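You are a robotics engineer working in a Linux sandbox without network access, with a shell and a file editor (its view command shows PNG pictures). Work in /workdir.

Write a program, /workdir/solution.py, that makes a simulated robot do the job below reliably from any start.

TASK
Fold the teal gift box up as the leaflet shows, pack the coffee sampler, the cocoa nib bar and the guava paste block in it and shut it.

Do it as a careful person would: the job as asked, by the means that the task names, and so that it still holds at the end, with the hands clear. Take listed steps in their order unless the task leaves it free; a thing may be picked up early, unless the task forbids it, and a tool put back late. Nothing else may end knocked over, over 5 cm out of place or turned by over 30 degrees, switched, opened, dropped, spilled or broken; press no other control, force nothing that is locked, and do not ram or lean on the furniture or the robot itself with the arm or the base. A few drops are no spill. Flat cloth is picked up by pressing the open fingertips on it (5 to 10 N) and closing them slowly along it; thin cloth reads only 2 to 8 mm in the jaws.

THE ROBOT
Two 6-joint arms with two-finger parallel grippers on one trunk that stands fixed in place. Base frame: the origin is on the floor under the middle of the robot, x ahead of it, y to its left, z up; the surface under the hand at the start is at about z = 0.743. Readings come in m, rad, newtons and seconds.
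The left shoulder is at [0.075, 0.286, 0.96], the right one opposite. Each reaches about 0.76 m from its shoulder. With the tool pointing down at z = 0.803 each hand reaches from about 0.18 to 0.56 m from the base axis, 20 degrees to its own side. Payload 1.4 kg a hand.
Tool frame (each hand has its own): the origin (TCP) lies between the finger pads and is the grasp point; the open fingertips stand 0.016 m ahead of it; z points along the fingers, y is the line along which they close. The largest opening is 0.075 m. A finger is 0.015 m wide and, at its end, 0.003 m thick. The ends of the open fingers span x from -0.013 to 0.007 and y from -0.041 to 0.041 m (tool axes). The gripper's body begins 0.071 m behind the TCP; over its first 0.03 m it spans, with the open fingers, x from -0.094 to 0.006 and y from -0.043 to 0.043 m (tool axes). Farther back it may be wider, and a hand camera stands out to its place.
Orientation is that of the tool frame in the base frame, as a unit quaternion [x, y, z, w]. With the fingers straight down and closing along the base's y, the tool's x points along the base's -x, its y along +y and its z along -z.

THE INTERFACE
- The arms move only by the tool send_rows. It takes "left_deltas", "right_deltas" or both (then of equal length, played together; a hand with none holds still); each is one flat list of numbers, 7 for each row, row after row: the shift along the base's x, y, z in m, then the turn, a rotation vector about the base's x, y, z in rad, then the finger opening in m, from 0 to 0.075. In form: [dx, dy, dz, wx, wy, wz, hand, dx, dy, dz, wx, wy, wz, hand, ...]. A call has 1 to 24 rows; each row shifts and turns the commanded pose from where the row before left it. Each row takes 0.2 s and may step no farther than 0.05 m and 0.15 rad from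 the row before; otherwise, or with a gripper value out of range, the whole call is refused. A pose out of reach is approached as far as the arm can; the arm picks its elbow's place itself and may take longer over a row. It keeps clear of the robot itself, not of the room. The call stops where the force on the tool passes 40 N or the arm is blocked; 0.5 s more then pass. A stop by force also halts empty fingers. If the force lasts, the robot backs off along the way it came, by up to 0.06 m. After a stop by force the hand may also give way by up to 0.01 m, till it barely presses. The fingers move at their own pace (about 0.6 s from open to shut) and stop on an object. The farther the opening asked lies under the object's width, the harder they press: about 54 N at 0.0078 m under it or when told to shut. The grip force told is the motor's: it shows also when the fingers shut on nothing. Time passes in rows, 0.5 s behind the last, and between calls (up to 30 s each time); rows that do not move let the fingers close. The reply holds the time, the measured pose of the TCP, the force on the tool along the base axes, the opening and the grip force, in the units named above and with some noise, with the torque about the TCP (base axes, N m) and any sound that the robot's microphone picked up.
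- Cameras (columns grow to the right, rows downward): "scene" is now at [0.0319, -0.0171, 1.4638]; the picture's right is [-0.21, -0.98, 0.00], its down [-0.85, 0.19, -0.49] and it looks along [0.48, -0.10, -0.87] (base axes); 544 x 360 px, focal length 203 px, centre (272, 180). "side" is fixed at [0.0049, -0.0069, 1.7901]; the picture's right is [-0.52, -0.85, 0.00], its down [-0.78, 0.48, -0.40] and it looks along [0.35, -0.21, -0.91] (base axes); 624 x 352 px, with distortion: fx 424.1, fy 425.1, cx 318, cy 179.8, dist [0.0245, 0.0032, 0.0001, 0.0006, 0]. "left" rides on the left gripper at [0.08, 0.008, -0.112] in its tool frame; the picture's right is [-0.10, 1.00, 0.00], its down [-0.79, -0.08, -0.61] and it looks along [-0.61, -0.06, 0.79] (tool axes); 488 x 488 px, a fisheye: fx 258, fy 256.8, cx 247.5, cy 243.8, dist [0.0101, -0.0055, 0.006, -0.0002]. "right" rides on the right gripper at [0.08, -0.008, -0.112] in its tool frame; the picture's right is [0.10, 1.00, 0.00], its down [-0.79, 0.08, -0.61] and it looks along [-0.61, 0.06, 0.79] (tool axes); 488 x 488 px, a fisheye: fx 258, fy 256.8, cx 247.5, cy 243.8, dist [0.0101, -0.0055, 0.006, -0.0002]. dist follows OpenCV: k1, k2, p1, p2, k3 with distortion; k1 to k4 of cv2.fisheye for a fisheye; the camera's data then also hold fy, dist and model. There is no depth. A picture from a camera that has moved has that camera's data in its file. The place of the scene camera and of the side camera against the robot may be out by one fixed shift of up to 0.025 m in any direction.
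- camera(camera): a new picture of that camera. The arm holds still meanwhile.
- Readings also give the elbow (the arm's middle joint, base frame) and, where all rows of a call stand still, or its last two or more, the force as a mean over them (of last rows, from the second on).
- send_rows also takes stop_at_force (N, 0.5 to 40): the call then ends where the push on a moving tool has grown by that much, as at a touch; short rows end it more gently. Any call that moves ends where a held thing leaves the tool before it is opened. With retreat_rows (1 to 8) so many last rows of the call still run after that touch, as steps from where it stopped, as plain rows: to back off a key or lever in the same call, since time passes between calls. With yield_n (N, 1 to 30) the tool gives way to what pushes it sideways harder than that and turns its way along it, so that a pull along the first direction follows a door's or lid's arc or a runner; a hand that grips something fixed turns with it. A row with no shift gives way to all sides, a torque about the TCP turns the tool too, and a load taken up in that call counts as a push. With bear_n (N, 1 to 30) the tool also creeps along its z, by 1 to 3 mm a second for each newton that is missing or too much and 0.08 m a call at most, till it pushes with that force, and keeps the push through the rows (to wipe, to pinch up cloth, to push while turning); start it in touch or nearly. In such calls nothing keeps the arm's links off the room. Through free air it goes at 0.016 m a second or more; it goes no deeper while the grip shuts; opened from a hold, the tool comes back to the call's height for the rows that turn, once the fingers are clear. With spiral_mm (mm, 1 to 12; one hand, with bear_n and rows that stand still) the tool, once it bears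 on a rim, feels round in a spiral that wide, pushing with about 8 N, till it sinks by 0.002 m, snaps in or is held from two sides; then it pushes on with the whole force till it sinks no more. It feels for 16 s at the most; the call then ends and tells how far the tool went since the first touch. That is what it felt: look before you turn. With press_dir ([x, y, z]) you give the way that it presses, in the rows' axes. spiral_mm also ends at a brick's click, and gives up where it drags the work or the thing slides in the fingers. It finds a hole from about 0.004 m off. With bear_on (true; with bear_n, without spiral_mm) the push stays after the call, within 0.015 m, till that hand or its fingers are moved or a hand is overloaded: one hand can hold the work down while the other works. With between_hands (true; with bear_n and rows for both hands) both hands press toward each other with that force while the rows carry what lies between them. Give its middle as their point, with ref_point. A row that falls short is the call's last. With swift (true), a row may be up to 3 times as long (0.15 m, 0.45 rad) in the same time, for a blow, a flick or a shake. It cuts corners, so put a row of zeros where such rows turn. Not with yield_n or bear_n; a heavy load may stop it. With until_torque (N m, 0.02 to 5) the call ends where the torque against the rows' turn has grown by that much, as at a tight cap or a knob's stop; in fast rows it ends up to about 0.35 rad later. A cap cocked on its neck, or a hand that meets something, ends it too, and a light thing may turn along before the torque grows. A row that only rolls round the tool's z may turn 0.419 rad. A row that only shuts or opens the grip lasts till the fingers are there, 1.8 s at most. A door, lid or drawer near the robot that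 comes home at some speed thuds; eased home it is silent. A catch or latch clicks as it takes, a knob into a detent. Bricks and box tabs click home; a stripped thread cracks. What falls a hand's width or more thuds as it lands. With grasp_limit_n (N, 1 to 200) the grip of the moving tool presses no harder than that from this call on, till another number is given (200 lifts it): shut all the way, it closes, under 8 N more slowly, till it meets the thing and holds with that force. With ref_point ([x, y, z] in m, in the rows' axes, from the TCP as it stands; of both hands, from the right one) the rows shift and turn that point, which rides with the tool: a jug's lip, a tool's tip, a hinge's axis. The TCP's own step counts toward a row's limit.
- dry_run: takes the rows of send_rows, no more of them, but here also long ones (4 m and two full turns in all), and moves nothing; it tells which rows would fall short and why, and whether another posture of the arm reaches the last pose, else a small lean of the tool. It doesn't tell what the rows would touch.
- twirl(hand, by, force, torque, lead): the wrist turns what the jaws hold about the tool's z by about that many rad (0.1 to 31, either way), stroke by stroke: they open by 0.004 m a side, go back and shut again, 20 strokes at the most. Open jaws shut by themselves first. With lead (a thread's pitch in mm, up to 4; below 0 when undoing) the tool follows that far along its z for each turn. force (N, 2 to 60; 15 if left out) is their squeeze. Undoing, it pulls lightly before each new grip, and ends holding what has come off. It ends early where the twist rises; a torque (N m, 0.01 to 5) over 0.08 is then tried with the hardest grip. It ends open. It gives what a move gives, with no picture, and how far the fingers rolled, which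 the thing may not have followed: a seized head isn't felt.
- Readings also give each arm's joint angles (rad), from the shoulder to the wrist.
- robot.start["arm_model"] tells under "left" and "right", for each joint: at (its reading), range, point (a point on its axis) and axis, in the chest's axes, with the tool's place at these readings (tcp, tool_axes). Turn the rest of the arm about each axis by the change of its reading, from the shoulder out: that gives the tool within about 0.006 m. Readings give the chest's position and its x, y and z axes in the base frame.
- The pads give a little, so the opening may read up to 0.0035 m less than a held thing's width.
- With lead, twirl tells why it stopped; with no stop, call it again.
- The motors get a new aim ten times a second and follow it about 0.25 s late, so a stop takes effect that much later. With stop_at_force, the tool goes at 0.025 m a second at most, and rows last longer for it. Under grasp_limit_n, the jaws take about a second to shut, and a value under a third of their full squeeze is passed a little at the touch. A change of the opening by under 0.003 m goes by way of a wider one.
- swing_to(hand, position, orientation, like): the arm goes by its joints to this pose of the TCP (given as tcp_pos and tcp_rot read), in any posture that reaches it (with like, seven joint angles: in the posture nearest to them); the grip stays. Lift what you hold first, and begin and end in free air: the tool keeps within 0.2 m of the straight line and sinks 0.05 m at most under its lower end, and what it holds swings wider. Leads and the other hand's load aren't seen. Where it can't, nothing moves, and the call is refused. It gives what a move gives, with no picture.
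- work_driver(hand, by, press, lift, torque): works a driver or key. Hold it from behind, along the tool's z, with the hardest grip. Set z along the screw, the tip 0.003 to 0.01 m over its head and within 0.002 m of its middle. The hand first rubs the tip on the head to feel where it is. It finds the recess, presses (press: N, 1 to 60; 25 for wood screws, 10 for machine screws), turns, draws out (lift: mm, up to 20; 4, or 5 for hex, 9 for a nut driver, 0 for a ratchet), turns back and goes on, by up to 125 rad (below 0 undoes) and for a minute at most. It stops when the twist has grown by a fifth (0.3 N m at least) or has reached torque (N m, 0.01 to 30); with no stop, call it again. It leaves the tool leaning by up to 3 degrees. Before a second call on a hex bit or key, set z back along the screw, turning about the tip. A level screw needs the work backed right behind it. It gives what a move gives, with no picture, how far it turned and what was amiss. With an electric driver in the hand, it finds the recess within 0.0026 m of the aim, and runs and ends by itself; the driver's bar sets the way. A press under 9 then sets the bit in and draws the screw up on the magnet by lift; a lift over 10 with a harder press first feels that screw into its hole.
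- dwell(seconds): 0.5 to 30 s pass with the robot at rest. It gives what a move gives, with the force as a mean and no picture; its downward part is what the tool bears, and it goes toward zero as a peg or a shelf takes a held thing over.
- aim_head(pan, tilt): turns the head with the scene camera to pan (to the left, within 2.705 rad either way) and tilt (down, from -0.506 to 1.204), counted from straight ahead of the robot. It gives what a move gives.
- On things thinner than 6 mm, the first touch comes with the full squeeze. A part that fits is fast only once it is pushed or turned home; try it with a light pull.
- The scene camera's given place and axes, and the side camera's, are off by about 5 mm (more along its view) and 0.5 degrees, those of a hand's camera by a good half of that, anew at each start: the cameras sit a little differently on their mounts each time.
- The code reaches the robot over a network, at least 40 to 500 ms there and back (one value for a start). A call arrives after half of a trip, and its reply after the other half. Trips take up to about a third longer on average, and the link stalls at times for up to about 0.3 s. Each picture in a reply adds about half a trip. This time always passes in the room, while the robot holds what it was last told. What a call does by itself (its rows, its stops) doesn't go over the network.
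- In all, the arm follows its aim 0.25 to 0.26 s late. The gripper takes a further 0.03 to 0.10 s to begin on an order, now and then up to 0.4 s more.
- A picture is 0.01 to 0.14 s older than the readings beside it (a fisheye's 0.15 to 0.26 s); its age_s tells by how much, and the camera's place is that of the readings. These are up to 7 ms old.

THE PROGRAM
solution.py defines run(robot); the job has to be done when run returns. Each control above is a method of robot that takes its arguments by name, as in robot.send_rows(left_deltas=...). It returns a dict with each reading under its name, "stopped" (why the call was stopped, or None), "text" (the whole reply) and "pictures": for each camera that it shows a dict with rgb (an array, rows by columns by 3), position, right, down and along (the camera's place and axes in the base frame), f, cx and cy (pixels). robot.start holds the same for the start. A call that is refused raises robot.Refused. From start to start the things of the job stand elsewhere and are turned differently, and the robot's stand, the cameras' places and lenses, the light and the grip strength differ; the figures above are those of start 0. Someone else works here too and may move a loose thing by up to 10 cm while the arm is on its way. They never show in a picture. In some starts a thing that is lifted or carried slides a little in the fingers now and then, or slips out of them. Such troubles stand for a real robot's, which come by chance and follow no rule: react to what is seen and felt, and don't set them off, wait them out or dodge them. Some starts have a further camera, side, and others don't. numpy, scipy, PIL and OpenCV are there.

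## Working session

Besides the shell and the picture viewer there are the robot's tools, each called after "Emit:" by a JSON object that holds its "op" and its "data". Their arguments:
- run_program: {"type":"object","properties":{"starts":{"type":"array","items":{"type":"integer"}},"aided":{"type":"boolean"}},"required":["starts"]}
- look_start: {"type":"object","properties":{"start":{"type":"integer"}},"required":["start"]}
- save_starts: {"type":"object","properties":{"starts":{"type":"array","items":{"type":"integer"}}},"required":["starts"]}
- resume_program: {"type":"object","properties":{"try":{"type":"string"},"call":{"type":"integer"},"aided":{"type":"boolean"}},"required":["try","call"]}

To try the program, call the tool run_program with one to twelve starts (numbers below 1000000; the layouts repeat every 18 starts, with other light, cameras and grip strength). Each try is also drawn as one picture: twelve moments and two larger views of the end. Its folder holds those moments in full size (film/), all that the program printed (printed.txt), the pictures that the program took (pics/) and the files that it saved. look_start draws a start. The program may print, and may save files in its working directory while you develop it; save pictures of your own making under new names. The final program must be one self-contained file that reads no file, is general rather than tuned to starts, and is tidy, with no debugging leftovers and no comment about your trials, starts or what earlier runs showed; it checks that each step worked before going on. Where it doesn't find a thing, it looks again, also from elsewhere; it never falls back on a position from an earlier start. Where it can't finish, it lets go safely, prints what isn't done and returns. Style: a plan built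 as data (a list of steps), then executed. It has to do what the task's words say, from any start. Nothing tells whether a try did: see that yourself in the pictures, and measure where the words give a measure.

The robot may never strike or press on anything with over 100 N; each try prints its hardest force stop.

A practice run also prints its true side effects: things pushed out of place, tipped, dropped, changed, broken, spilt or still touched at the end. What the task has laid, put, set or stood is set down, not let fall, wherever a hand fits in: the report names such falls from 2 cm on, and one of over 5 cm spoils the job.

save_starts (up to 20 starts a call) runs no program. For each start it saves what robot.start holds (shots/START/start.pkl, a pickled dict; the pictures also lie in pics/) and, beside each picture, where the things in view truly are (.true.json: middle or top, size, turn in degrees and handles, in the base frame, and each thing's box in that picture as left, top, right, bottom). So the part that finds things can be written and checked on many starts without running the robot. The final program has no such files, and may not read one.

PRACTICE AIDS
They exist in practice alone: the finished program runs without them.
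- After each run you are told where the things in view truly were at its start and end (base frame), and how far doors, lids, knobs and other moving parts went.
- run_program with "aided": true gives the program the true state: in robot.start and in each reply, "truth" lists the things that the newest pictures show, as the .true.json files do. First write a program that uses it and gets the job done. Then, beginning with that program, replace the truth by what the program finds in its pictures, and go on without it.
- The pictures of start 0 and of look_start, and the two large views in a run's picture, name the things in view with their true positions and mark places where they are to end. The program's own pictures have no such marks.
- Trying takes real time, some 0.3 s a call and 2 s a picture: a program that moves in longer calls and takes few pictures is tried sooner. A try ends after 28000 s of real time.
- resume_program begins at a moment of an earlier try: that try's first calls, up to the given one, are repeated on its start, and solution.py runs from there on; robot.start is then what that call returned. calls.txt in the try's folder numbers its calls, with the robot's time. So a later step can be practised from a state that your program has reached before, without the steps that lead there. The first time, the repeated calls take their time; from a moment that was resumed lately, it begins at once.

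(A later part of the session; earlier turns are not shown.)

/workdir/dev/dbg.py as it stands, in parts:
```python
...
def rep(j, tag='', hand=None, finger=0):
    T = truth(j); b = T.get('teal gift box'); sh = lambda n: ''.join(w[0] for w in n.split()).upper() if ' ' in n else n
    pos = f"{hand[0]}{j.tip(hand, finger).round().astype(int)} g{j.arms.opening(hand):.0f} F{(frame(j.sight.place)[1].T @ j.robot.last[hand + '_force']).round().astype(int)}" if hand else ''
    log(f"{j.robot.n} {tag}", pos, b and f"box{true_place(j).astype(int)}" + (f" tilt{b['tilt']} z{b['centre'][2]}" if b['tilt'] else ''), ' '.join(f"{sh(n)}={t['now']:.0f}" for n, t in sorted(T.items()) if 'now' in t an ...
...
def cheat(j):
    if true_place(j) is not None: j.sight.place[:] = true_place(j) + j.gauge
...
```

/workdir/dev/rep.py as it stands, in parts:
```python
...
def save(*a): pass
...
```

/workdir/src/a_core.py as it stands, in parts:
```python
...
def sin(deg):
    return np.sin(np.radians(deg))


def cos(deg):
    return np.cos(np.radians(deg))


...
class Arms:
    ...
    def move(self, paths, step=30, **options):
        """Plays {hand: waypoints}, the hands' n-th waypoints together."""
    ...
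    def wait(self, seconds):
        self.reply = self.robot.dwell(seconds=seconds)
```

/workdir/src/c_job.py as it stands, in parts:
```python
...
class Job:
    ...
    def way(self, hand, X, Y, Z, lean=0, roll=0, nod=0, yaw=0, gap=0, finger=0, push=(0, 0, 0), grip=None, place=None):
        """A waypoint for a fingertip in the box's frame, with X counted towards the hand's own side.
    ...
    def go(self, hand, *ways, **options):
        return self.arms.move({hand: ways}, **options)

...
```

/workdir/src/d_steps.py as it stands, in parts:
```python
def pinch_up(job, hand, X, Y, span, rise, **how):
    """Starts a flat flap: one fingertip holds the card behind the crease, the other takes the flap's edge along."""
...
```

```bash
cd /workdir; cat src/b_see.py src/c_job.py src/d_steps.py
```

```text
# ---------------------------------------------------------------- cameras

class View:
    """A picture with the place and axes of its camera."""

    def __init__(self, data):
        self.lens = {key: data.get(key) for key in ('f', 'fy', 'cx', 'cy', 'dist', 'model')}
        self.at = np.array(data['position']) * 1e3
        self.axes = np.array([data['right'], data['down'], data['along']], float).T
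        self.rgb = cv2.GaussianBlur(np.asarray(data['rgb'], np.float32), (0, 0), 0.7)
        red, green, blue = self.rgb.transpose(2, 0, 1)
        self.teal = (np.minimum(green, blue) - red) / (red + green + blue + 30)

    def project(self, points, at=None, axes=None):
        q = (points - (self.at if at is None else at)) @ (self.axes if axes is None else axes)
        lens = self.lens
        if lens['model'] == 'fisheye':
            r = np.hypot(q[..., 0], q[..., 1]) + 1e-9
            angle = np.arctan2(r, q[..., 2])
            bounded = np.minimum(angle, 1.6) ** 2
            xy = q[..., :2] * (angle * np.polyval([*lens['dist'][::-1], 1], bounded) / r)[..., None]
        else:
            xy = q[..., :2] / np.maximum(q[..., 2:], 1)
        return xy * [lens['f'], lens['fy'] or lens['f']] + [lens['cx'], lens['cy']]

    def sample(self, image, pixels):
        return map_coordinates(image, [pixels[..., 1], pixels[..., 0]], order=1, cval=0)


# ---------------------------------------------------------------- the blank

# The box's frame: the origin is on the table under the middle of the base, X runs to the right,
# Y towards the lid and Z up. This is the right half of the flat blank's outline.
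HALF_OUTLINE = [(0, -115.5), (7, -118.5), (10, -125.3), (94, -125.3), (94, -124), (126, -122), (150, -107.5),
                (150, -67), (147, -64), (147, -62.5), (162, -62.5), (162, -58.7), (230, -56), (230, 56),
                (162, 58.7), (162, 62.5), (147, 62.5), (147, 64), (150, 67), (150, 107.5), (126, 122), (94, 124),
                (90, 128.5), (99, 131.5), (110, 137.5), (120, 147), (128, 157), (141, 179), (141, 219),
                (86.5, 238.5), (86.5, 245), (81, 246), (81, 286), (78.5, 295), (72, 301.5), (63, 304), (0, 304)]
OUTLINE = np.array(HALF_OUTLINE + [(-x, y) for x, y in HALF_OUTLINE[-2:0:-1]], float)


def edge_points(polygon, step=4):
    """Points along an anticlockwise polygon's sides, and the outward normal at each."""
    points, normals = [], []
    for a, b in zip(polygon, np.roll(polygon, -1, 0)):
        length = np.linalg.norm(b - a)
        n = int(length / step) if length >= 6 else 0
        points += [a + (b - a) * (i + 0.5) / n for i in range(n)]
        normals += [np.array([b[1] - a[1], a[0] - b[0]]) / length] * n
    return np.array(points), np.array(normals)


def frame(place):
    """Origin and axes of a frame on the table, given as x, y and turn."""
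    return np.array([place[0], place[1], TABLE]), rot_z(place[2])


def search_blank(view):
    """The flat blank's rough place, from matching its shape to the table as seen from above."""
    cell, size = 6, 55
    x, y = np.meshgrid(np.arange(-200, 1000, cell), np.arange(-700, 700, cell))
    teal = view.sample(view.teal, view.project(np.stack([x, y, np.full_like(x, TABLE)], -1)))
    votes = (teal > 0.08).astype(np.float32) - (teal < -0.06)
    best = (-np.inf, None)
    for yaw in range(-180, 180, 3):
        shape = np.zeros((2 * size + 1,) * 2, np.float32)
        cv2.fillPoly(shape, [np.int32(np.round(OUTLINE @ rot_z(yaw)[:2, :2].T / cell + size))], 1)
        shape = 2 * shape - cv2.dilate(shape, np.ones((9, 9)))
        match = cv2.matchTemplate(votes, shape, cv2.TM_CCORR) / np.abs(shape).sum()
        i, j = np.unravel_index(match.argmax(), match.shape)
        if match[i, j] > best[0]:
            best = (match[i, j], np.array([x[i + size, j + size], y[i + size, j + size], yaw], float))
    return best


def teal_edges(view, pixels, normals, reach):
    """How far along each normal the nearest change from teal to wood lies, and where there is one."""
    offsets = np.arange(-reach - 3, reach + 3.01, 0.5)
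    v = view.sample(view.teal, pixels[:, None] + offsets[:, None] * normals[:, None])
    drop = np.where((v[:, :-12] > 0.07) & (v[:, 12:] < -0.05), v[:, 4:-8] - v[:, 8:-4], 0)
    k = drop.argmax(1)
    window = v[np.arange(len(k))[:, None], k[:, None] + np.arange(13)]
    share = np.clip((window - window[:, -1:]) / (window[:, :1] - window[:, -1:] + 1e-6), 0, 1)
    return offsets[k] + share[:, 1:].sum(1) * 0.5 + 0.25, drop.max(1) > 0.06


def fit_camera(view, at, axes, spread, reaches):
    """The camera's shift and tilt against the flat blank, their covariance and the count of edge points that fit."""
    points, outward = edge_points(OUTLINE)
    points, outward = np.c_[points, np.full(len(points), 3)], np.c_[outward, np.zeros(len(points))]
    prior, change = np.linalg.inv(spread), np.zeros(6)

    def project(d, what=points):
        return view.project(what, at + d[:3], turn(d[3:]) @ axes)

    for reach in reaches:
        pixels = project(change)
        along = project(change, points + np.cross([0, 0, 1], outward)) - pixels
        normals = along[:, ::-1] * [1, -1] / (np.linalg.norm(along, axis=1)[:, None] + 1e-9)
        normals *= np.sign(((project(change, points + outward) - pixels) * normals).sum(1))[:, None]
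        miss, seen = teal_edges(view, pixels, normals, reach)
        slope = np.stack([((project(change + d) - pixels) * normals).sum(1) / 1e-4 for d in np.eye(6) * 1e-4], 1)
        miss, slope, step = miss[seen], slope[seen], np.zeros(6)
        for _ in range(6):
            weight = 0.4 / (1 + ((miss - slope @ step) / max(reach / 4, 0.6)) ** 2) ** 2
            information = slope.T @ (slope * weight[:, None]) + prior
            step = np.linalg.solve(information, slope.T @ (weight * miss) - prior @ change)
        change = change + step
    good = np.abs(miss - slope @ step) < 1
    return change, np.linalg.inv(information), good.sum(), good.mean() if len(good) else 0


class Sight:
    """Keeps the box's place and the errors of the arms and cameras, as one Kalman filter."""

    PART = {'box': slice(0, 3), 'scene': slice(3, 9), 'left': slice(9, 31), 'right': slice(31, 53)}
    JITTER = np.diag([1.0] * 3 + [0.004] * 3) ** 2

    def __init__(self, arms):
        self.arms = arms
        self.state = np.r_[np.zeros(9), ARM_USUAL, ARM_USUAL]
        self.spread = np.diag(np.r_[1, 1, 1, [13] * 3, [0.008] * 3, ARM_SPREAD, ARM_SPREAD]) ** 2
        self.place = self.state[self.PART['box']]
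        arms.errors = {h: self.state[self.PART[h]] for h in HANDS}

    def take(self, camera):
        """A new view, and a function that gives its camera's true pose for a state."""
        view = View(self.arms.robot.camera(camera=camera)['pictures'][camera])
        at, axes, part = view.at, view.axes, self.PART[camera]
        if camera == 'scene':
            def pose(state):
                return at + state[part][:3], turn(state[part][3:]) @ axes
        else:
            p, R = self.arms.reading(camera)
            q = inverse(camera, p, R)[0]
            torques = weight_torques(camera, q)

            def pose(state):
                e = state[part]
                p_true, R_true = true_pose(camera, q, e, torques)
                return p_true + R_true @ (R.T @ (at - p) + e[EYE_SHIFT]), R_true @ turn(e[EYE_TILT]) @ R.T @ axes
        view.at, view.axes = pose(self.state)
        return view, pose

    def box_moved(self, mm, deg):
        self.spread[:3] = self.spread[:, :3] = 0
        self.spread[:3, :3] = np.diag([mm, mm, deg]) ** 2

    def learn(self, view, pose):
        """Improves the state from a view of the flat blank. False if the view doesn't fit."""
        def in_box(state):
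            (origin, B), (at, axes) = frame(state[:3]), pose(state)
            return B.T @ (at - origin), B.T @ axes

        at, axes = in_box(self.state)
        nudged = [in_box(self.state + d) for d in np.eye(len(self.state)) * 1e-4]
        H = np.array([np.r_[p - at, turn_of(R @ axes.T)] for p, R in nudged]).T / 1e-4
        expected = H @ self.spread @ H.T + self.JITTER
        change, left, count, share = fit_camera(view, at, axes, expected, (35, 25, 15, 8, 5, 3, 3))
        gain = self.spread @ H.T @ np.linalg.inv(expected)
        self.note = (count, round(share, 2), change[:3].round(1), np.degrees(change[3:]).round(1))
        if count < 40 or share < 0.6:
            return False
        self.state += gain @ change
        self.spread -= gain @ (expected - left) @ gain.T
        view.at, view.axes = pose(self.state)
        return True


# ---------------------------------------------------------------- the job

class Job:
    def __init__(self, robot):
        self.robot = robot
        self.arms = Arms(robot)
        self.sight = Sight(self.arms)

    def way(self, hand, X, Y, Z, lean=0, roll=0, nod=0, yaw=0, gap=0, finger=0, push=(0, 0, 0), grip=None, place=None):
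        """A waypoint for a fingertip in the box's frame, with X counted towards the hand's own side.

        At roll 0 the fingers close along X, at roll 90 along Y; finger +1 is the outer or the far one.
        With lean the wrist goes to the hand's own side, with nod away from the lid.
        """
        s = SIDE[hand]
        origin, B = frame(self.sight.place if place is None else place)
        R = B @ rot_z(s * yaw) @ rot_x(nod) @ rot_y(s * lean) @ rot_z(90 + s * roll) @ DOWN
        point = fingertip(gap, -s * finger)
        return Way(origin + B @ [s * X, Y, Z] - R @ point, R, gap if grip is None else grip,
                   B @ np.multiply(push, [s, 1, 1]), point)

    def tip(self, hand, finger=0):
        """Where a fingertip is, in the terms of way()."""
        s = SIDE[hand]
        (origin, B), (p, R) = frame(self.sight.place), self.arms.pose(hand)
        return B.T @ (p + R @ fingertip(self.arms.opening(hand), -s * finger) - origin) * [s, 1, 1]

    def go(self, hand, *ways, **options):
        return self.arms.move({hand: ways}, **options)

    def both(self, *specs, **options):
        """Both hands through mirrored waypoints."""
        return self.arms.move({h: [self.way(h, *at, **how) for at, how in specs] for h in HANDS}, **options)

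    def park(self):
        self.both(((290, 0, 200), dict(gap=75, place=(300, 0, -90))), step=45)

    def find_blank(self):
        self.robot.aim_head(pan=0, tilt=1.05)
        view, pose = self.sight.take('scene')
        match, self.sight.place[:] = search_blank(view)
        self.sight.box_moved(25, 4)
        self.sight.learn(view, pose)

    def calibrate(self, specs, place=None):
        for at, how in specs:
            self.both((at, dict(gap=75, place=place, **how)), step=45)
            for h in HANDS:
                self.sight.learn(*self.sight.take(h))


def pinch_up(job, hand, X, Y, span, rise, **how):
    """Starts a flat flap: one fingertip holds the card behind the crease, the other takes the flap's edge along."""
    def at(Z, press=0, share=0, gap=75, grip=75):
        tilt = {key: -np.sign(value) * 2.3 * (share == 0) + value * share for key, value in rise.items()}
        return job.way(hand, X, Y, Z, gap=gap, grip=grip, push=(0, 0, -press), **how, **tilt)

    job.go(hand, at(90), at(20))
    job.go(hand, at(3), at(3, 22), step=10)
    rep(job, 'land', hand, how['finger'])  #D
    job.go(hand, at(3, 22, 0, span, 0), at(3, 22, 0, span, 0), grasp_limit_n=15)
    rep(job, 'shut', hand, how['finger'])  #D
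    job.go(hand, at(3, 22, 1, span, 0))
    rep(job, 'risen', hand, how['finger'])  #D
    job.go(hand, at(4, 5, 1, span), at(6, 0, 0.9), at(12, 0, 0.5), at(50, 0, 0.3))
    rep(job, 'rest', hand, how['finger'])  #D


def fold_front_wall(job):
    hand, holder = 'right', 'left'

    def hold(Z, press=0):
        return job.way(holder, 35 + (Z - 5) * 0.7, 50, Z, lean=40, roll=90, gap=70, push=(0, 0, -press))

    def arc(angle, radius=50, inward=0, along=3):
        nod, gap, raised = (np.interp(angle, [60, 120], ends) for ends in ([20, 0], [60, 40], [0, 3]))
        return job.way(hand, 60, -61.5 - radius * cos(angle) - 1.5 * sin(angle),
                       1.5 + radius * sin(angle) - 1.5 * cos(angle) + raised, lean=30, roll=90, nod=nod, gap=gap,
                       finger=-1, push=(0, inward * cos(angle) + along * sin(angle), along * cos(angle) - inward * sin(angle)))

    pinch_up(job, hand, 55, -54.5, 71, dict(nod=-34), roll=90, finger=1)
    cheat(job)  #D
    job.arms.move({hand: [arc(30, 85, along=0)], holder: [hold(60)]})
    job.go(holder, hold(12), hold(5), hold(5, 7), hold(5, 15), step=15)
    job.go(hand, arc(4, 74, along=0), arc(4, 61, along=0), arc(4, 61, 7, 0), arc(15, 61, 7, 2), arc(30, 60, 6),
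           arc(45, 56, 4), arc(60, 52, 2), step=10)
    rep(job, '60', hand, -1)  #D
    job.go(hand, *[arc(a, along=4) for a in (75, 90, 105, 122)], step=10)
    rep(job, '122', hand, -1)  #D
    job.go(holder, hold(5), hold(80))
    rep(job, 'unhold', hand, -1)  #D
    job.go(hand, *[arc(a, along=5) for a in (135, 150, 164)], step=10)
    rep(job, '164', hand, -1)  #D
    job.arms.wait(4)
    job.go(hand, *[arc(a, along=0) for a in (150, 130, 110, 90)], arc(70, 60, along=0), arc(75, 105, along=0))
    rep(job, 'rest', hand, -1)  #D
```

```bash
cd /workdir/dev; cat dbg.py mk.sh lg.sh v.py e18.py
```

```text
import pickle, base64, zlib, traceback
np.set_printoptions(precision=1, suppress=True, linewidth=220)
_LOG = []
def log(*a):
    if not _LOG: _LOG.append(open('log.txt', 'w'))
    _LOG[0].write(' '.join(str(x) for x in a) + '\n'); _LOG[0].flush()
class Spy:
    def __init__(s, robot, n0=0):
        s.rb = robot; s.start = robot.start; s.Refused = robot.Refused; s.last = dict(robot.start); s.n = n0; s.k = 0; s.tag = ''; s.job = None; s.rec = []
    def __getattr__(s, name):
        def call(**k):
            s.n += 1
            r = getattr(s.rb, name)(**k); s.last = {**s.last, **r}
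            if name == 'camera':
                s.k += 1; c = k['camera']; d = dict(s.last); d['pictures'] = {c: r['pictures'][c]}
                if s.job: d['state'] = s.job.sight.state.copy(); d['spread'] = s.job.sight.spread.copy(); d['folds'] = dict(getattr(s.job.sight, 'folds', {}))
                pickle.dump(d, open(f'shot{s.k:03d}_{s.tag}_{c}.pkl', 'wb'))
            else:
                note = [l[:230] for l in r['text'].split('\n') if l and not l.startswith(('time', 'left_', 'right_', 'chest', 'head', 'left joints', 'right joints', 'stops so far'))]
                if note: log(f"  !{s.n} t={s.last['time']:.0f}", *note)
            return r
        return call
def truth(j): return {t['name'].replace('teal gift box ', ''): t for t in j.robot.last.get('truth') or []}
def true_place(j):
    b = truth(j).get('teal gift box'); return b and np.array([b['centre'][0] * 1e3, b['centre'][1] * 1e3, b['yaw']])
def rep(j, tag='', hand=None, finger=0):
    T = truth(j); b = T.get('teal gift box'); sh = lambda n: ''.join(w[0] for w in n.split()).upper() if ' ' in n else n
    pos = f"{hand[0]}{j.tip(hand, finger).round().astype(int)} g{j.arms.opening(hand):.0f} F{(frame(j.sight.place)[1].T @ j.robot.last[hand + '_force']).round().astype(int)}" if hand else ''
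    log(f"{j.robot.n} {tag}", pos, b and f"box{true_place(j).astype(int)}" + (f" tilt{b['tilt']} z{b['centre'][2]}" if b['tilt'] else ''), ' '.join(f"{sh(n)}={t['now']:.0f}" for n, t in sorted(T.items()) if 'now' in t and abs(t['now']) > 1.5))
def gauge(j): j.gauge = j.sight.place - true_place(j); log('gauge', j.gauge)
def cheat(j):
    if true_place(j) is not None: j.sight.place[:] = true_place(j) + j.gauge
def snap(j, cam, tag): j.robot.tag = tag; j.robot.camera(camera=cam); j.robot.tag = ''
def save(j, name):
    a = j.arms; d = {k: v for k, v in j.__dict__.items() if k not in ('robot', 'arms', 'sight')}
    e = {k: v for k, v in j.sight.__dict__.items() if k not in ('arms', 'place')}
    st = dict(n=j.robot.n, job=d, sight=e, sent=a.sent, joints=a.joints, slack=a.slack, way={h: tuple(w) for h, w in a.way.items()}, reply={k: v for k, v in j.robot.last.items() if k != 'pictures'})
    pickle.dump(st, open(f'state_{name}.pkl', 'wb')); log(f'== state {name} at call {j.robot.n} t={j.robot.last["time"]:.0f}')
STATE = None
def begin(robot):
    spy = Spy(robot)
    st = STATE and pickle.loads(zlib.decompress(base64.b64decode(STATE)))
    if st: spy.start = {**st['reply'], **robot.start}; spy.last = dict(spy.start); spy.n = st['n']
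    j = Job(spy); spy.job = j
    if st:
        j.__dict__.update(st['job']); j.sight.state[:] = st['sight'].pop('state'); j.sight.__dict__.update(st['sight']); a = j.arms
        a.sent, a.joints, a.slack, a.way = st['sent'], st['joints'], st['slack'], {h: Way(*w) for h, w in st['way'].items()}
    return j
def run(robot):
    j = begin(robot)
    try: main(j)
    except Exception: log(traceback.format_exc()[-900:])
    log('end t=', j.robot.last['time'])
#!/bin/bash
# mk.sh exp.py [RUN STATE]
cd /workdir/dev; cat ../src/[a-e]_*.py dbg.py $1 > ../solution.py
[ -n "$2" ] && python3 -c "
import base64,zlib,glob,pickle
b=open(glob.glob('/workdir/runs/$2*/state_$3.pkl')[0],'rb').read(); print('call',pickle.loads(b)['n'])
open('../solution.py','a').write('\nSTATE=%r\n'%base64.b64encode(zlib.compress(b)))"
python3 -m py_compile ../solution.py
#!/bin/bash
d=$(ls -d /workdir/runs/* | tail -1); cut -c1-${1:-220} $d/log.txt
import sys,glob,pickle,cv2,numpy as np
def lastrun(): return sorted(glob.glob('/workdir/runs/*'),key=lambda p:int(p.split('/')[-1].split('_')[0]))[-1]
def mont(ims,cols,w=None):
    H=max(i.shape[0] for i in ims);W=max(i.shape[1] for i in ims)
    ims=[cv2.copyMakeBorder(i,0,H-i.shape[0],0,W-i.shape[1],0) for i in ims]
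    while len(ims)%cols: ims.append(np.zeros_like(ims[0]))
    return np.vstack([np.hstack(ims[i:i+cols]) for i in range(0,len(ims),cols)])
if __name__=='__main__':
    d=lastrun() if sys.argv[1]=='-' else glob.glob('/workdir/runs/'+sys.argv[1]+'*')[0]
    fs=sorted(glob.glob(d+'/shot*.pkl')); cols=int(sys.argv[2]); sc=float(sys.argv[3])
    sel=sys.argv[4:]
    if sel:
        out=[]
        for a in sel:
            if a[0].isdigit():
                lo,hi=(a.split('-')+[a])[:2]; out+=[f for f in fs if int(lo)<=int(f.split('shot')[-1][:3])<=int(hi)]
            else: out+=[f for f in fs if a in f.split('/')[-1]]
        fs=out
    ims=[]
    for f in fs:
        r=pickle.load(open(f,'rb')); n,c=list(r['pictures'].items())[0]; im=c['rgb']
        if n in('left','right'): im=im[:400]
        im=(255*(im/255.)**0.8).astype(np.uint8)
        k=sc*488/im.shape[1]
        im=cv2.resize(im,None,fx=k,fy=k,interpolation=cv2.INTER_CUBIC if k>1 else cv2.INTER_AREA)
        cv2.putText(im,f.split('/')[-1][4:-4],(3,14),0,0.5,(255,255,0),1); ims.append(im)
    cv2.imwrite('/workdir/pics/a.png',mont(ims,cols)[...,::-1])

def main(j):
    W=j.way; h='right'; o='left'
    def ang(n): return truth(j)[n]['now']
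    def pinch(X,Y,span,key,angles,tilt,shots,**how):
        def at(Z,press=0,a=None,gap=75,grip=75): return W(h,X,Y,Z,gap=gap,grip=grip,push=(0,0,-press),**how,**{key:-np.sign(angles[0])*tilt if a is None else a})
        f=how['finger']; j.go(h,at(40),at(15)); j.go(h,at(3),at(3,22),step=10); rep(j,'land',h,f); log('   other',j.tip(h,-f))
        if shots: snap(j,h,'land')
        j.go(h,at(3,22,None,span,0),at(3,22,None,span,0),grasp_limit_n=15); rep(j,'shut',h,f); log('   other',j.tip(h,-f),j.robot.last['right_grip_force'])
        if shots: snap(j,h,'shut')
        for i,a in enumerate(angles):
            j.go(h,at(3,22,a,span,0)); rep(j,a,h,f)
            if shots and i==0: snap(j,h,'rise')
        j.go(h,at(4,5,a,span),at(6,0,a*.9),at(12,0,a*.5),at(50,0,a*.3)); rep(j,'rest',h,f); cheat(j)
    pinch(113,53.5,70,'nod',(5,20,45),4,1,roll=90,finger=-1)
    if ang('back wall')<5: pinch(118,53.5,70,'nod',(5,20,45),4,0,roll=90,finger=-1)
    save(j,'bw1')
    j.go(h,W(h,160,0,90,gap=75,finger=-1))
    pinch(160,0,70,'lean',(-10,-30,-50),4,1,finger=-1); save(j,'sw1')
```

```bash
cd /workdir/dev; cat rep.py; cat env.py; ls ../runs | tail -30; ls ../start0 ../start0/pics
```

```text
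"""My own rough physics stand-in (from measured sizes), for designing moves."""
import mujoco,sys,pickle,glob,os,io,traceback
SRC=''.join(open(f).read() for f in sorted(glob.glob('/workdir/src/[a-e]_*.py')))
exec(SRC)
np.set_printoptions(precision=1,suppress=True,linewidth=200)
from scipy.spatial import ConvexHull
S=lambda v:' '.join(f'{x:.6g}' for x in np.ravel(v))
def panels():
    P=[('base',None,(0,0),None,[(-96.6,-60),(96.6,-60),(96.6,60),(-96.6,60)])]
    R=lambda x0,x1,y0,y1:[(x0,y0),(x1,y0),(x1,y1),(x0,y1)]
    P+=[('front wall','base',(0,-61.5),(-1,0,0),R(-93.5,93.5,-125.3,-63)),('back wall','base',(0,61.5),(1,0,0),R(-93.5,93.5,63,125.1)),
        ('lid','back wall',(0,126.6),(1,0,0),R(-85.7,85.7,128.1,244.6)),('tuck flap','lid',(0,246.1),(1,0,0),[(-81,247.6),(81,247.6),(81,286),(72,301.5),(63,304),(-63,304),(-72,301.5),(-81,286)])]
    for s,n in((1,'right'),(-1,'left')):
        M=lambda p:[(s*x,y) for x,y in p]; ax=(0,-s,0)
        for t,w in((-1,'front'),(1,'back')): P.append((f'{n} {w} ear',w+' wall',(s*95,0),ax,M([(x,t*y) for x,y in[(96.5,64),(147,64),(150,67),(150,107.5),(126,122),(96.5,124)]])))
        P+=[(n+' outer wall','base',(s*98.1,0),ax,M(R(99.6,161.7,-62.5,62.5))),(n+' wall top',n+' outer wall',(s*163.2,0),ax,M(R(164.7,168.5,-58.7,58.7))),
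            (n+' inner wall',n+' wall top',(s*170,0),ax,M([(171.5,-58.7),(230,-56),(230,56),(171.5,58.7)])),
            (n+' lid wing','lid',(s*87.2,0),ax,M([(88.7,128.5),(99,131.5),(110,137.5),(120,147),(128,157),(141,179),(141,219),(88.7,238)]))]
    return P
PAN=panels(); SEC=[(0,-9,4,2),(28,-36,5,6.5),(45,-60,5,14),(58,-92,6,21),(80,-92,6,24)]
GOODS={'coffee sampler':(46,85,20),'cocoa nib bar':(40,88,16),'guava paste block':(42,70,17)}
def build(place,goods,mu):
    meshes=[]; verts={}
    def mesh(name,v,attr): v=np.array(v,float)/1e3; meshes.append(f'<mesh name="{name}" vertex="{S(v)}"/>'); return f'<geom name="{name}" type="mesh" mesh="{name}" {attr}/>'
    def panel(name):
        _,par,o,ax,poly=next(p for p in PAN if p[0]==name); po=next((p[2] for p in PAN if p[0]==par),None)
        g=mesh(name,[(x-o[0],y-o[1],z) for x,y in poly for z in(-1.5,1.5)],'density="160" contype="1" conaffinity="1"'); kids=''.join(panel(p[0]) for p in PAN if p[1]==name)
        if par is None: return f'<body name="base" pos="{place[0]/1e3} {place[1]/1e3} 0.7445" euler="0 0 {np.radians(place[2])}"><freejoint/>{g}{kids}</body>'
        L=np.ptp(np.array(poly)@np.abs(ax[:2])); k=0.25*L/190; hi=1.65 if 'top' in name or 'inner' in name else 3.05
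        return f'<body name="{name}" pos="{(o[0]-po[0])/1e3} {(o[1]-po[1])/1e3} 0"><joint name="{name}" axis="{S(ax)}" stiffness="{k}" damping="{k*.03}" armature="2e-5" range="-1.7 {hi}"/>{g}{kids}</body>'
    def arm(h):
        q0=np.array([0,0,np.pi/2,0,np.pi/2,0]); p,R,P,A=forward(h,q0); x=''; prev=np.zeros(3)
        for i in range(6):
            kp=STIFFNESS[i]/1e3; x+=f'<body name="{h}{i}" pos="{S((P[i]-prev)/1e3)}"><inertial pos="0 0 0" mass="{[1,1,1,.4,.3,.3][i]}" diaginertia=".002 .002 .002"/><joint name="{h}{i}" axis="{S(A[i])}" stiffness="{kp}" damping="{kp*.07}" frictionloss="{kp*STICTION[i]}" solreffriction=".004 1" solimpfriction=".99 .999 .001" armature="{.03 if i<3 else .003}"/>'; prev=P[i]
            if i in(3,4): x+=f'<geom name="{h[0]}wrist{i}" type="sphere" size=".04" contype="1" conaffinity="1"/>'
        a='contype="1" conaffinity="1" mass=".03"'; x+=f'<body name="{h}" pos="{S((p-prev)/1e3)}" quat="{S(np.roll(Rotation.from_matrix(R).as_quat(),1))}">'
        bx=lambda n,x0,x1,y0,y1,h0,h1:mesh(h[0]+n,[(X,Y,16-H) for X in(x0,x1) for Y in(y0,y1) for H in(h0,h1)],a); c=-8*SIDE[h]
        x+=bx('palm',-94,6,-43,43,84,117)+bx('motor',-74,-14,-30,30,117,160)+bx('cam',66,106,c-17,c+17,116,156)+bx('stalk',-14,70,c-8,c+8,135,152)
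        for s in(1,-1):
            x+=f'<body name="{h}f{s}"><joint name="{h}f{s}" type="slide" axis="0 {s} 0" range="-.001 .0376" damping="150" armature="1"/>'
            for i in range(4): x+=mesh(f'{h[0]}F{"+" if s*-SIDE[h]>0 else "-"}{i}',[(X,s*Y,16-H) for H,x0,x1,t in SEC[i:i+2] for X in(x0,x1) for Y in(0,t)],a+f' friction="{mu[1]}"')
            x+='</body>'
        return x+'</body>'*7
    body=panel('base')+arm('left')+arm('right')
    for n,(x,y,a) in goods.items(): body+=f'<body name="{n}" pos="{x/1e3} {y/1e3} {.743+GOODS[n][2]/2e3}" euler="0 0 {np.radians(a)}"><freejoint/><geom name="{n}" type="box" size="{S(np.array(GOODS[n])/2e3)}" mass=".05"/></body>'
    eq=''.join(f'<joint joint1="{h}f1" joint2="{h}f-1" solref=".004 1"/>' for h in HANDS); ex=''.join(f'<exclude body1="{h}f1" body2="{h}f-1"/><exclude body1="{h}" body2="{h}4"/><exclude body1="{h}" body2="{h}3"/><exclude body1="{h}3" body2="{h}4"/><exclude body1="{h} outer wall" body2="{h} inner wall"/>' for h in HANDS)
    return f'''<mujoco><compiler angle="radian"/><option timestep="0.001" integrator="implicitfast" cone="elliptic" impratio="10"/><default><geom friction="{mu[0]}" solref=".003 1" solimp=".99 .999 .0005"/></default><asset>{''.join(meshes)}</asset>
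<worldbody><geom name="table" type="plane" size="1 1 .1" pos="0 0 .743" friction="{mu[2]}"/><geom name="platform" type="box" size=".15 .5 .008" pos="0 0 .885"/>{body}</worldbody><equality>{eq}</equality><contact>{ex}</contact></mujoco>'''
short=lambda n:''.join(w[0] for w in n.split()).upper() if ' ' in n else n
class Sim:
    Refused=RuntimeError
    def __init__(s,place=(350,0,-90),folds={},goods={},seed=None,mu=(.6,.9,.7),err=1.):
        s.m=m=mujoco.MjModel.from_xml_string(build(place,goods,mu)); s.d=d=mujoco.MjData(m); s.goods=goods
        s.cr=[p[0] for p in PAN[1:]]; s.ci=np.array([m.joint(n).qposadr[0] for n in s.cr]); s.cmd={}; s.lim=dict(left=54.,right=54.); s.g={}; s.hits={}; s.frames=[]; s.lock=set(); s.off={}
        s.q0=np.array([0,0,np.pi/2,0,np.pi/2,0]); s.qi={h:m.joint(h+'0').qposadr[0]+np.arange(6) for h in HANDS}; s.vi={h:m.joint(h+'0').dofadr[0]+np.arange(6) for h in HANDS}
        for n,a in folds.items(): i=s.ci[[short(c) for c in s.cr].index(n)]; d.qpos[i]=m.qpos_spring[i]=np.radians(a)
        rng=np.random.default_rng(seed)
        for h in HANDS:
            s.cmd[h]=(np.array([300,-290.*SIDE[h],960]),DOWN); q=inverse(h,*s.cmd[h])[0]; d.qpos[s.qi[h]]=m.qpos_spring[s.qi[h]]=q-s.q0; s.g[h]=75
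            for f in(1,-1): d.joint(f'{h}f{f}').qpos=.0375
            s.off[h]=np.zeros(6) if seed is None else rng.normal(size=6)*[.003,.002,.002,.004,.004,.008]*err
        s.gj={h:[m.joint(f'{h}f{f}') for f in(1,-1)] for h in HANDS}; s.armv=np.concatenate([np.r_[s.vi[h],[j.dofadr[0] for j in s.gj[h]]] for h in HANDS]); s.names=[m.geom(i).name for i in range(m.ngeom)]
        s.aim={h:d.qpos[s.qi[h]].copy() for h in HANDS}; mujoco.mj_forward(m,d); s.tick(10); s.start=s.reply()
    def force(s,h):
        q=s.d.qpos[s.qi[h]]; p,R,P,A=forward(h,q+s.q0); J=np.vstack([np.cross(A,p-P).T/1e3,A.T]); return -np.linalg.lstsq(J.T,STIFFNESS/1e3*(s.m.qpos_spring[s.qi[h]]-q),rcond=.01)[0]
    def tick(s,n):
        m,d=s.m,s.d; f=np.zeros(6)
        for _ in range(n):
            d.qfrc_applied[s.armv]=d.qfrc_bias[s.armv]
            for h in HANDS:
                m.qpos_spring[s.qi[h]]+=(s.aim[h]-m.qpos_spring[s.qi[h]])*.07; g=sum(d.qpos[j.qposadr[0]] for j in s.gj[h])*1e3; e=s.g[h]-g-(8 if s.g[h]<.5 else 0)
                for j in s.gj[h]: d.qfrc_applied[j.dofadr[0]]+=np.clip(e*(3 if abs(e)<2 else 6.9),-s.lim[h],20)
            th=d.qpos[s.ci]; st=m.qpos_spring[s.ci]; y=.24; tgt=np.where(th>y,.57*(th-y),-9); slow=np.where(th>y,.72*(th-y),-9)
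            st=np.maximum(st,tgt); st+=np.maximum(slow-st,0)*.01/15; st=np.where(th<st-y,st-(st-y-th)*.02,st)
            for h in HANDS:
                i=[s.cr.index(f'{h} {n}') for n in('outer wall','wall top','inner wall')]
                if h in s.lock or th[i].min()>1.47 and th[i].sum()>4.62: s.lock.add(h); st[i]=np.pi/2; m.jnt_stiffness[[m.joint(s.cr[k]).id for k in i]]=5
            m.qpos_spring[s.ci]=st; mujoco.mj_step(m,d,10)
            if _%5==0:
                for k,(a,b) in enumerate(d.contact.geom):
                    a,b=s.names[a],s.names[b]; hand=lambda n:n[0] in'lr' and ' ' not in n and n!='lid'
                    if hand(b): a,b=b,a
                    if hand(a): mujoco.mj_contactForce(m,d,k,f); key=(a[:3] if a[1]=='F' and a[3] in'01' else a)+':'+short(b); s.hits[key]=max(s.hits.get(key,0),f[0])
    def reply(s,stopped=None):
        d=s.d; r=dict(time=d.time,stopped=stopped,text=stopped or'',pictures={})
        for h in HANDS:
            p,R=forward(h,d.qpos[s.qi[h]]+s.q0-s.off[h])[:2]; F=s.force(h); r.update({h+'_tcp_pos':p/1e3,h+'_tcp_rot':Rotation.from_matrix(R).as_quat(),h+'_force':F[:3],h+'_torque':F[3:],h+'_grip_width':sum(d.qpos[j.qposadr[0]] for j in s.gj[h]),h+'_grip_force':0})
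        T=[]
        for n in['base',*s.goods]: b=d.body(n); R=b.xmat.reshape(3,3); T.append(dict(name='teal gift box' if n=='base' else n,centre=b.xpos.round(4),yaw=round(np.degrees(np.arctan2(R[1,0],R[0,0])),1),tilt=int(np.degrees(np.arccos(min(1,R[2,2]))))))
        r['truth']=T+[dict(name='teal gift box '+n,now=np.degrees(d.qpos[i])) for n,i in zip(s.cr,s.ci)]; return r
    def send_rows(s,grasp_limit_n=None,**k):
        D={h:np.reshape(k[h+'_deltas'],(-1,7)) for h in HANDS if h+'_deltas' in k}; s.tick(10)
        for i in range(len(next(iter(D.values())))):
            for t in range(2):
                for h,r in D.items():
                    if grasp_limit_n: s.lim[h]=min(54,grasp_limit_n*.8)
                    p,R=s.cmd[h]; s.cmd[h]=(p+r[i,:3]*500,turn(r[i,3:6]/2)@R); s.aim[h]=inverse(h,*s.cmd[h])[0]-s.q0+s.off[h]; s.g[h]=r[i,6]*1e3
                s.tick(10)
            if any(np.linalg.norm(s.force(h)[:3])>40 for h in HANDS):
                for h in HANDS: s.aim[h]=s.d.qpos[s.qi[h]].copy(); s.cmd[h]=forward(h,s.aim[h]+s.q0-s.off[h])[:2]
                s.tick(50); return s.reply(f'force stop in row {i}')
            if len(D[h])<3 and i==len(D[h])-1 and any(abs(s.g[h]-sum(s.d.qpos[j.qposadr[0]] for j in s.gj[h])*1e3)>3 for h in D): s.tick(80)
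        s.tick(50); return s.reply()
    def dwell(s,seconds):
        s.tick(50); th=s.d.qpos[s.ci]; st=s.m.qpos_spring[s.ci]; s.m.qpos_spring[s.ci]=st+np.maximum(np.where(th>.24,.72*(th-.24),-9)-st,0)*(1-np.exp(-seconds/15)); s.tick(30); s.d.time+=seconds; return s.reply()
    def camera(s,camera): return {'pictures':{camera:None}}
    def aim_head(s,**k): return s.reply()
    def draw(s,tag,views=((-60,25),)):
        m,d=s.m,s.d; c=d.body('base').xpos+[0,0,.07]; out=[]
        for az,el in views:
            V=rot_x(el-90)@rot_z(90+az); im=np.full((300,380,3),235,np.uint8); Z=np.full((300,380),-9.)
            for g in range(2,m.ngeom):
                if m.geom_type[g]==7: i=m.geom_dataid[g]; v=m.mesh_vert[m.mesh_vertadr[i]:][:m.mesh_vertnum[i]]
                elif m.geom_type[g]==6: v=np.array([[a,b,e] for a in(-1,1) for b in(-1,1) for e in(-1,1)])*m.geom_size[g]
                else: continue
                v=(v@d.geom_xmat[g].reshape(3,3).T+d.geom_xpos[g]-c)@V.T; H=ConvexHull(v); n=s.names[g]; col=np.array((200,190,60) if n in s.cr+['base'] else (60,60,220) if n in s.goods else (120,120,120) if n[0]=='r' else (110,150,190))
                for t,e in zip(H.simplices,H.equations):
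                    if e[2]<.02: continue
                    k=np.zeros((300,380),np.uint8); cv2.fillConvexPoly(k,np.int32(v[t,:2]*[850,-850]+[190,160]),1); y,x=np.nonzero(k); z=np.minimum(-(e[0]*(x-190)/850-e[1]*(y-160)/850+e[3])/e[2],v[t,2].max()); ok=z>Z[y,x]
                    Z[y[ok],x[ok]]=z[ok]; im[y[ok],x[ok]]=col*(.65+.35*e[:3]@[.4,.7,.6])
            im[(np.abs(cv2.Laplacian(Z,-1))>.012)]=30; cv2.putText(im,str(tag),(3,14),0,.5,(0,0,0)); s.frames.append(im)
DBG=open('/workdir/dev/dbg.py').read(); exec(DBG); _rep=rep; QUIET=False; DRAW=(); VIEWS=((-60,25),)
def log(*a):
    if not QUIET: print(*a)
def rep(j,tag='',hand=None,finger=0):
    s=j.robot.rb; _rep(j,tag,hand,finger)
    if s.hits: log('       ',*[f'{k}={v:.0f}' for k,v in s.hits.items() if v>.3]); s.hits={}
    if str(tag) in DRAW: s.draw(tag,VIEWS)
def snap(*a): pass
def save(*a): pass
def start(**k):
    j=begin(Sim(**k)); j.sight.state[:]=0; j.gauge=np.zeros(3); cheat(j)
    for h in HANDS: j.arms.restart(h,75)
    return j
def show(j,cols=4):
    F=j.robot.rb.frames
    if F: F+=[F[0]*0]*(-len(F)%cols); cv2.imwrite('/workdir/pics/a.png',np.vstack([np.hstack(F[i:i+cols]) for i in range(0,len(F),cols)]))
def attempt(j,f,*a,**k):
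    try: f(j,*a,**k)
    except Trouble as e: log('TROUBLE',e,traceback.format_exc().count('\n') and traceback.extract_tb(sys.exc_info()[2])[1].lineno); rep(j,'trouble')
if __name__=='__main__': exec(sys.stdin.read())
import sys,pickle,glob,json
exec(''.join(open(f).read() for f in sorted(glob.glob('/workdir/src/[a-e]_*.py'))))
np.set_printoptions(precision=2,suppress=True,linewidth=200)
class RB: start=pickle.load(open('/workdir/shots/4/start.pkl','rb'))
J=Job(RB())
def marg(h,c,*a,**k):
    w=J.way(h,*a,place=(c,0,-90),**k); return joints_for(h,w.p,w.R,ARM_USUAL)[1]
002_start0
003_start0
004_start9
005_start9
006_start9
007_start6
008_start4
009_start4
010_start9
011_start9
012_start9
013_start9
014_start9
015_start9
016_start4
017_start4
018_start4
018_start9
019_start4
020_start4
021_start4
022_start4
023_start4
024_start4
025_start4
026_start4
../start0:
pics

../start0/pics:
000_left.json
000_left.png
000_right.json
000_right.png
000_scene.json
000_scene.png
000_side.json
000_side.png
```

View /workdir/start0/pics/000_side.png

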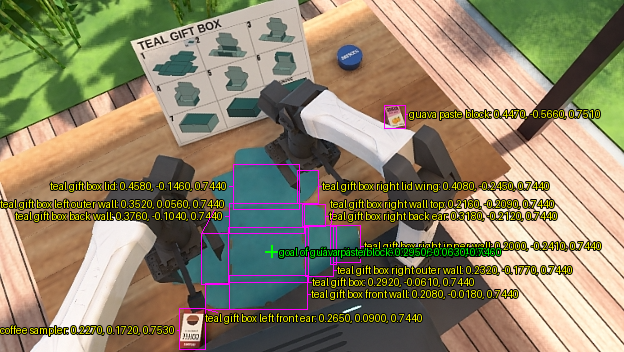

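```bash
cd /workdir/dev; cat > e19.py <<'EOF'

def main(j):
    job=j; hand, holder = 'right', 'left'
    def hold(Z, press=0):
        return job.way(holder, 35 + (Z - 5) * 0.7, 50, Z, lean=40, roll=90, gap=70, push=(0, 0, -press))
    def arc(angle, radius=50, inward=0, along=3):
        nod, gap, raised = (np.interp(angle, [60, 120], ends) for ends in ([20, 0], [60, 40], [0, 3]))
        return job.way(hand, 60, -61.5 - radius * cos(angle) - 1.5 * sin(angle),
                       1.5 + radius * sin(angle) - 1.5 * cos(angle) + raised, lean=30, roll=90, nod=nod, gap=gap,
                       finger=-1, push=(0, inward * cos(angle) + along * sin(angle), along * cos(angle) - inward * sin(angle)))
    pinch_up(job, hand, 55, -54.5, 71, dict(nod=-34), roll=90, finger=1)
    cheat(job)
    job.arms.move({hand: [arc(30, 85, along=0)], holder: [hold(60)]})
    job.go(holder, hold(12), hold(5), hold(5, 7), hold(5, 15), step=15)
    job.go(hand, arc(4, 74, along=0), arc(4, 61, along=0), arc(4, 61, 7, 0), arc(15, 61, 7, 2), arc(30, 60, 6), arc(45, 56, 4), arc(60, 52, 2), step=10)
    rep(job, '60', hand, -1); save(j,'f60')
    for T in (0,10,30,60,120,240):
        job.go(hand, *[arc(a, along=4) for a in (75, 90, 105, 112)], step=10); rep(job, f'push', hand, -1)
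        for i in range(int(np.ceil(T/30))): job.arms.wait(min(T,30))
        rep(job, f'held {T}', hand, -1)
        job.go(hand, *[arc(a, along=0) for a in (100, 80, 60, 40)]); rep(job,'  rest')
        job.arms.wait(20); rep(job,'  rest+20')
    job.arms.wait(30);job.arms.wait(30);job.arms.wait(30); rep(job,'  rest+110')
EOF
./mk.sh e19.py 020 cal
```

```text
call 28
```

Emit:
{"op": "resume_program", "data": {"try": "020_start4", "call": 28, "aided": true}}

```text
start 4: the program ran to its end; ended at 800 s after 45 calls; force stops 0; side effects: giftbox is still touched; giftbox back is still touched; picture: runs/027_start4/film.png
truly, at the start (base frame, m): teal gift box middle [0.388, -0.04, 0.744], turned -82.0 degrees; coffee sampler middle [0.506, 0.228, 0.753], turned -143.0 degrees; teal gift box inside top [0.392, -0.039, 0.746], turned -82.0 degrees; cocoa nib bar middle [0.626, 0.323, 0.751], turned -95.0 degrees; guava paste block middle [0.291, -0.434, 0.751], turned -54.0 degrees; teal gift box right front ear middle [0.313, -0.174, 0.744], turned to -0.0 degrees (shut 90.0, open 0.0); teal gift box front wall middle [0.295, -0.052, 0.744], turned to 0.0 degrees (shut 90.0, open 0.0); teal gift box right outer wall middle [0.406, -0.169, 0.744], turned to -0.0 degrees (shut 90.0, open 0.0); teal gift box right wall top middle [0.411, -0.205, 0.744], turned to 0.0 degrees (shut 90.0, open 0.0); teal gift box right inner wall middle [0.416, -0.24, 0.744], turned to 0.0 degrees (shut 90.0, open 0.0); teal gift box right back ear middle [0.497, -0.148, 0.744], turned to 0.0 degrees (shut 90.0, open 0.0); teal gift box left front ear middle [0.28, 0.069, 0.744], turned to -0.0 degrees (shut 90.0, open 0.0); teal gift box back wall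 middle [0.482, -0.026, 0.744], turned to -0.0 degrees (shut 90.0, open 0.0); teal gift box left outer wall middle [0.37, 0.09, 0.745], turned to 0.0 degrees (shut 90.0, open 0.0); teal gift box left wall top middle [0.365, 0.126, 0.745], turned to 0.0 degrees (shut 90.0, open 0.0); teal gift box left back ear middle [0.463, 0.095, 0.744], turned to 0.0 degrees (shut 90.0, open 0.0)
truly, at the end (base frame, m): teal gift box middle [0.379, -0.026, 0.744], turned -81.0 degrees; coffee sampler middle [0.506, 0.228, 0.753], turned -143.0 degrees; teal gift box inside top [0.383, -0.025, 0.746], turned -81.0 degrees; cocoa nib bar middle [0.626, 0.323, 0.751], turned -95.0 degrees; guava paste block middle [0.291, -0.434, 0.751], turned -54.0 degrees; teal gift box right front ear middle [0.325, -0.158, 0.773], turned to 0.0 degrees (shut 90.0, open 0.0); teal gift box back wall middle [0.473, -0.011, 0.744], turned to 0.0 degrees (shut 90.0, open 0.0); teal gift box front wall middle [0.306, -0.037, 0.774], turned to 66.4 degrees (shut 90.0, open 0.0); teal gift box left back ear middle [0.453, 0.109, 0.745], turned to 0.1 degrees (shut 90.0, open 0.0); teal gift box left outer wall middle [0.36, 0.104, 0.745], turned to 0.0 degrees (shut 90.0, open 0.0); teal gift box right outer wall middle [0.399, -0.155, 0.744], turned to 0.0 degrees (shut 90.0, open 0.0); teal gift box left wall top middle [0.354, 0.139, 0.745], turned to -0.1 degrees (shut 90.0, open 0.0); teal gift box left front ear middle [0.288, 0.084, 0.773], turned to 0.0 degrees (shut 90.0, open 0.0); teal gift box lid middle [0.564, 0.002, 0.744], turned to 0.0 degrees (shut 90.0, open 0.0); teal gift box right wall top middle [0.405, -0.191, 0.745], turned to -0.0 degrees (shut 90.0, open 0.0); teal gift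 box left lid wing middle [0.548, 0.112, 0.745], turned to 0.0 degrees (shut 90.0, open 0.0)
truly, parts that move: teal gift box right front ear turns from 90 (shut) to 0 (open) degrees: -0 at the start, -0 to -0 on the way, 0 at the end; teal gift box front wall turns from 90 (shut) to 0 (open) degrees: 0 at the start, 0 to 113.2 on the way, 66.4 at the end; teal gift box right outer wall turns from 90 (shut) to 0 (open) degrees: -0 at the start, -0 to 0.3 on the way, 0 at the end; teal gift box right wall top turns from 90 (shut) to 0 (open) degrees: 0 at the start, 0 to 0 on the way, -0 at the end; teal gift box right inner wall turns from 90 (shut) to 0 (open) degrees: 0 at the start, 0 to 0 on the way, 0 at the end; teal gift box right back ear turns from 90 (shut) to 0 (open) degrees: 0 at the start, 0 to 0.2 on the way, 0.1 at the end; teal gift box left front ear turns from 90 (shut) to 0 (open) degrees: -0 at the start, -0 to -0 on the way, 0 at the end; teal gift box back wall turns from 90 (shut) to 0 (open) degrees: -0 at the start, -0.1 to 0.3 on the way, 0 at the end
```

```bash
cd /workdir/dev; ./lg.sh
```

```text
30 land r[ 57 -59   0] g75 F[ 0  1 23] box[370 -21 -84] 
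31 shut r[ 57 -58   1] g70 F[ 1 -3 22] box[369 -21 -84] 
32 risen r[ 55 -61   1] g50 F[ 0  3 18] box[370 -20 -84] FW=13
33 rest r[ 56 -54  49] g75 F[-4  5 -1] box[370 -20 -84] FW=13
36 60 r[ 63 -92  41] g60 F[ 2 -8 -2] box[375 -22 -83] FW=50
== state f60 at call 36 t=74
37 push r[ 60 -45  52] g48 F[ 0 -4  2] box[375 -22 -83] FW=102
37 held 0 r[ 60 -45  52] g48 F[ 0 -4  2] box[375 -22 -83] FW=102
38   rest  box[375 -22 -83] FW=52
39   rest+20  box[375 -22 -83] FW=52
40 push r[ 58 -41  52] g44 F[ 0 -9  1] box[375 -22 -83] FW=106
41 held 10 r[ 58 -41  52] g44 F[ 0 -7  1] box[376 -22 -83] FW=106
42   rest  box[376 -22 -83] FW=62
43   rest+20  box[376 -23 -83] FW=62
44 push r[ 58 -38  53] g44 F[  0 -10   2] box[376 -23 -82] FW=109
45 held 30 r[ 58 -37  53] g44 F[ 0 -7  1] box[376 -23 -82] FW=110
46   rest  box[376 -23 -82] FW=64
47   rest+20  box[376 -23 -82] FW=64
48 push r[ 58 -35  53] g43 F[ 0 -7  0] box[376 -23 -82] FW=111
50 held 60 r[ 58 -34  53] g43 F[ 0 -4  2] box[377 -24 -82] FW=112
51   rest  box[377 -24 -82] FW=66
52   rest+20  box[377 -24 -82] FW=66
53 push r[ 57 -34  54] g43 F[ 0 -7  1] box[377 -24 -82] FW=112
57 held 120 r[ 58 -31  53] g43 F[ 0 -4  2] box[378 -24 -82] FW=113
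58   rest  box[378 -24 -82] FW=66
59   rest+20  box[378 -24 -82] FW=66
60 push r[ 57 -32  55] g43 F[ 1 -7  1] box[378 -24 -82] FW=112
68 held 240 r[ 58 -29  54] g43 F[ 0 -3  2] box[379 -25 -81] FW=113
69   rest  box[379 -25 -81] FW=66
70   rest+20  box[379 -26 -81] FW=66
73   rest+110  box[379 -26 -81] FW=66
end t= 799.6
```

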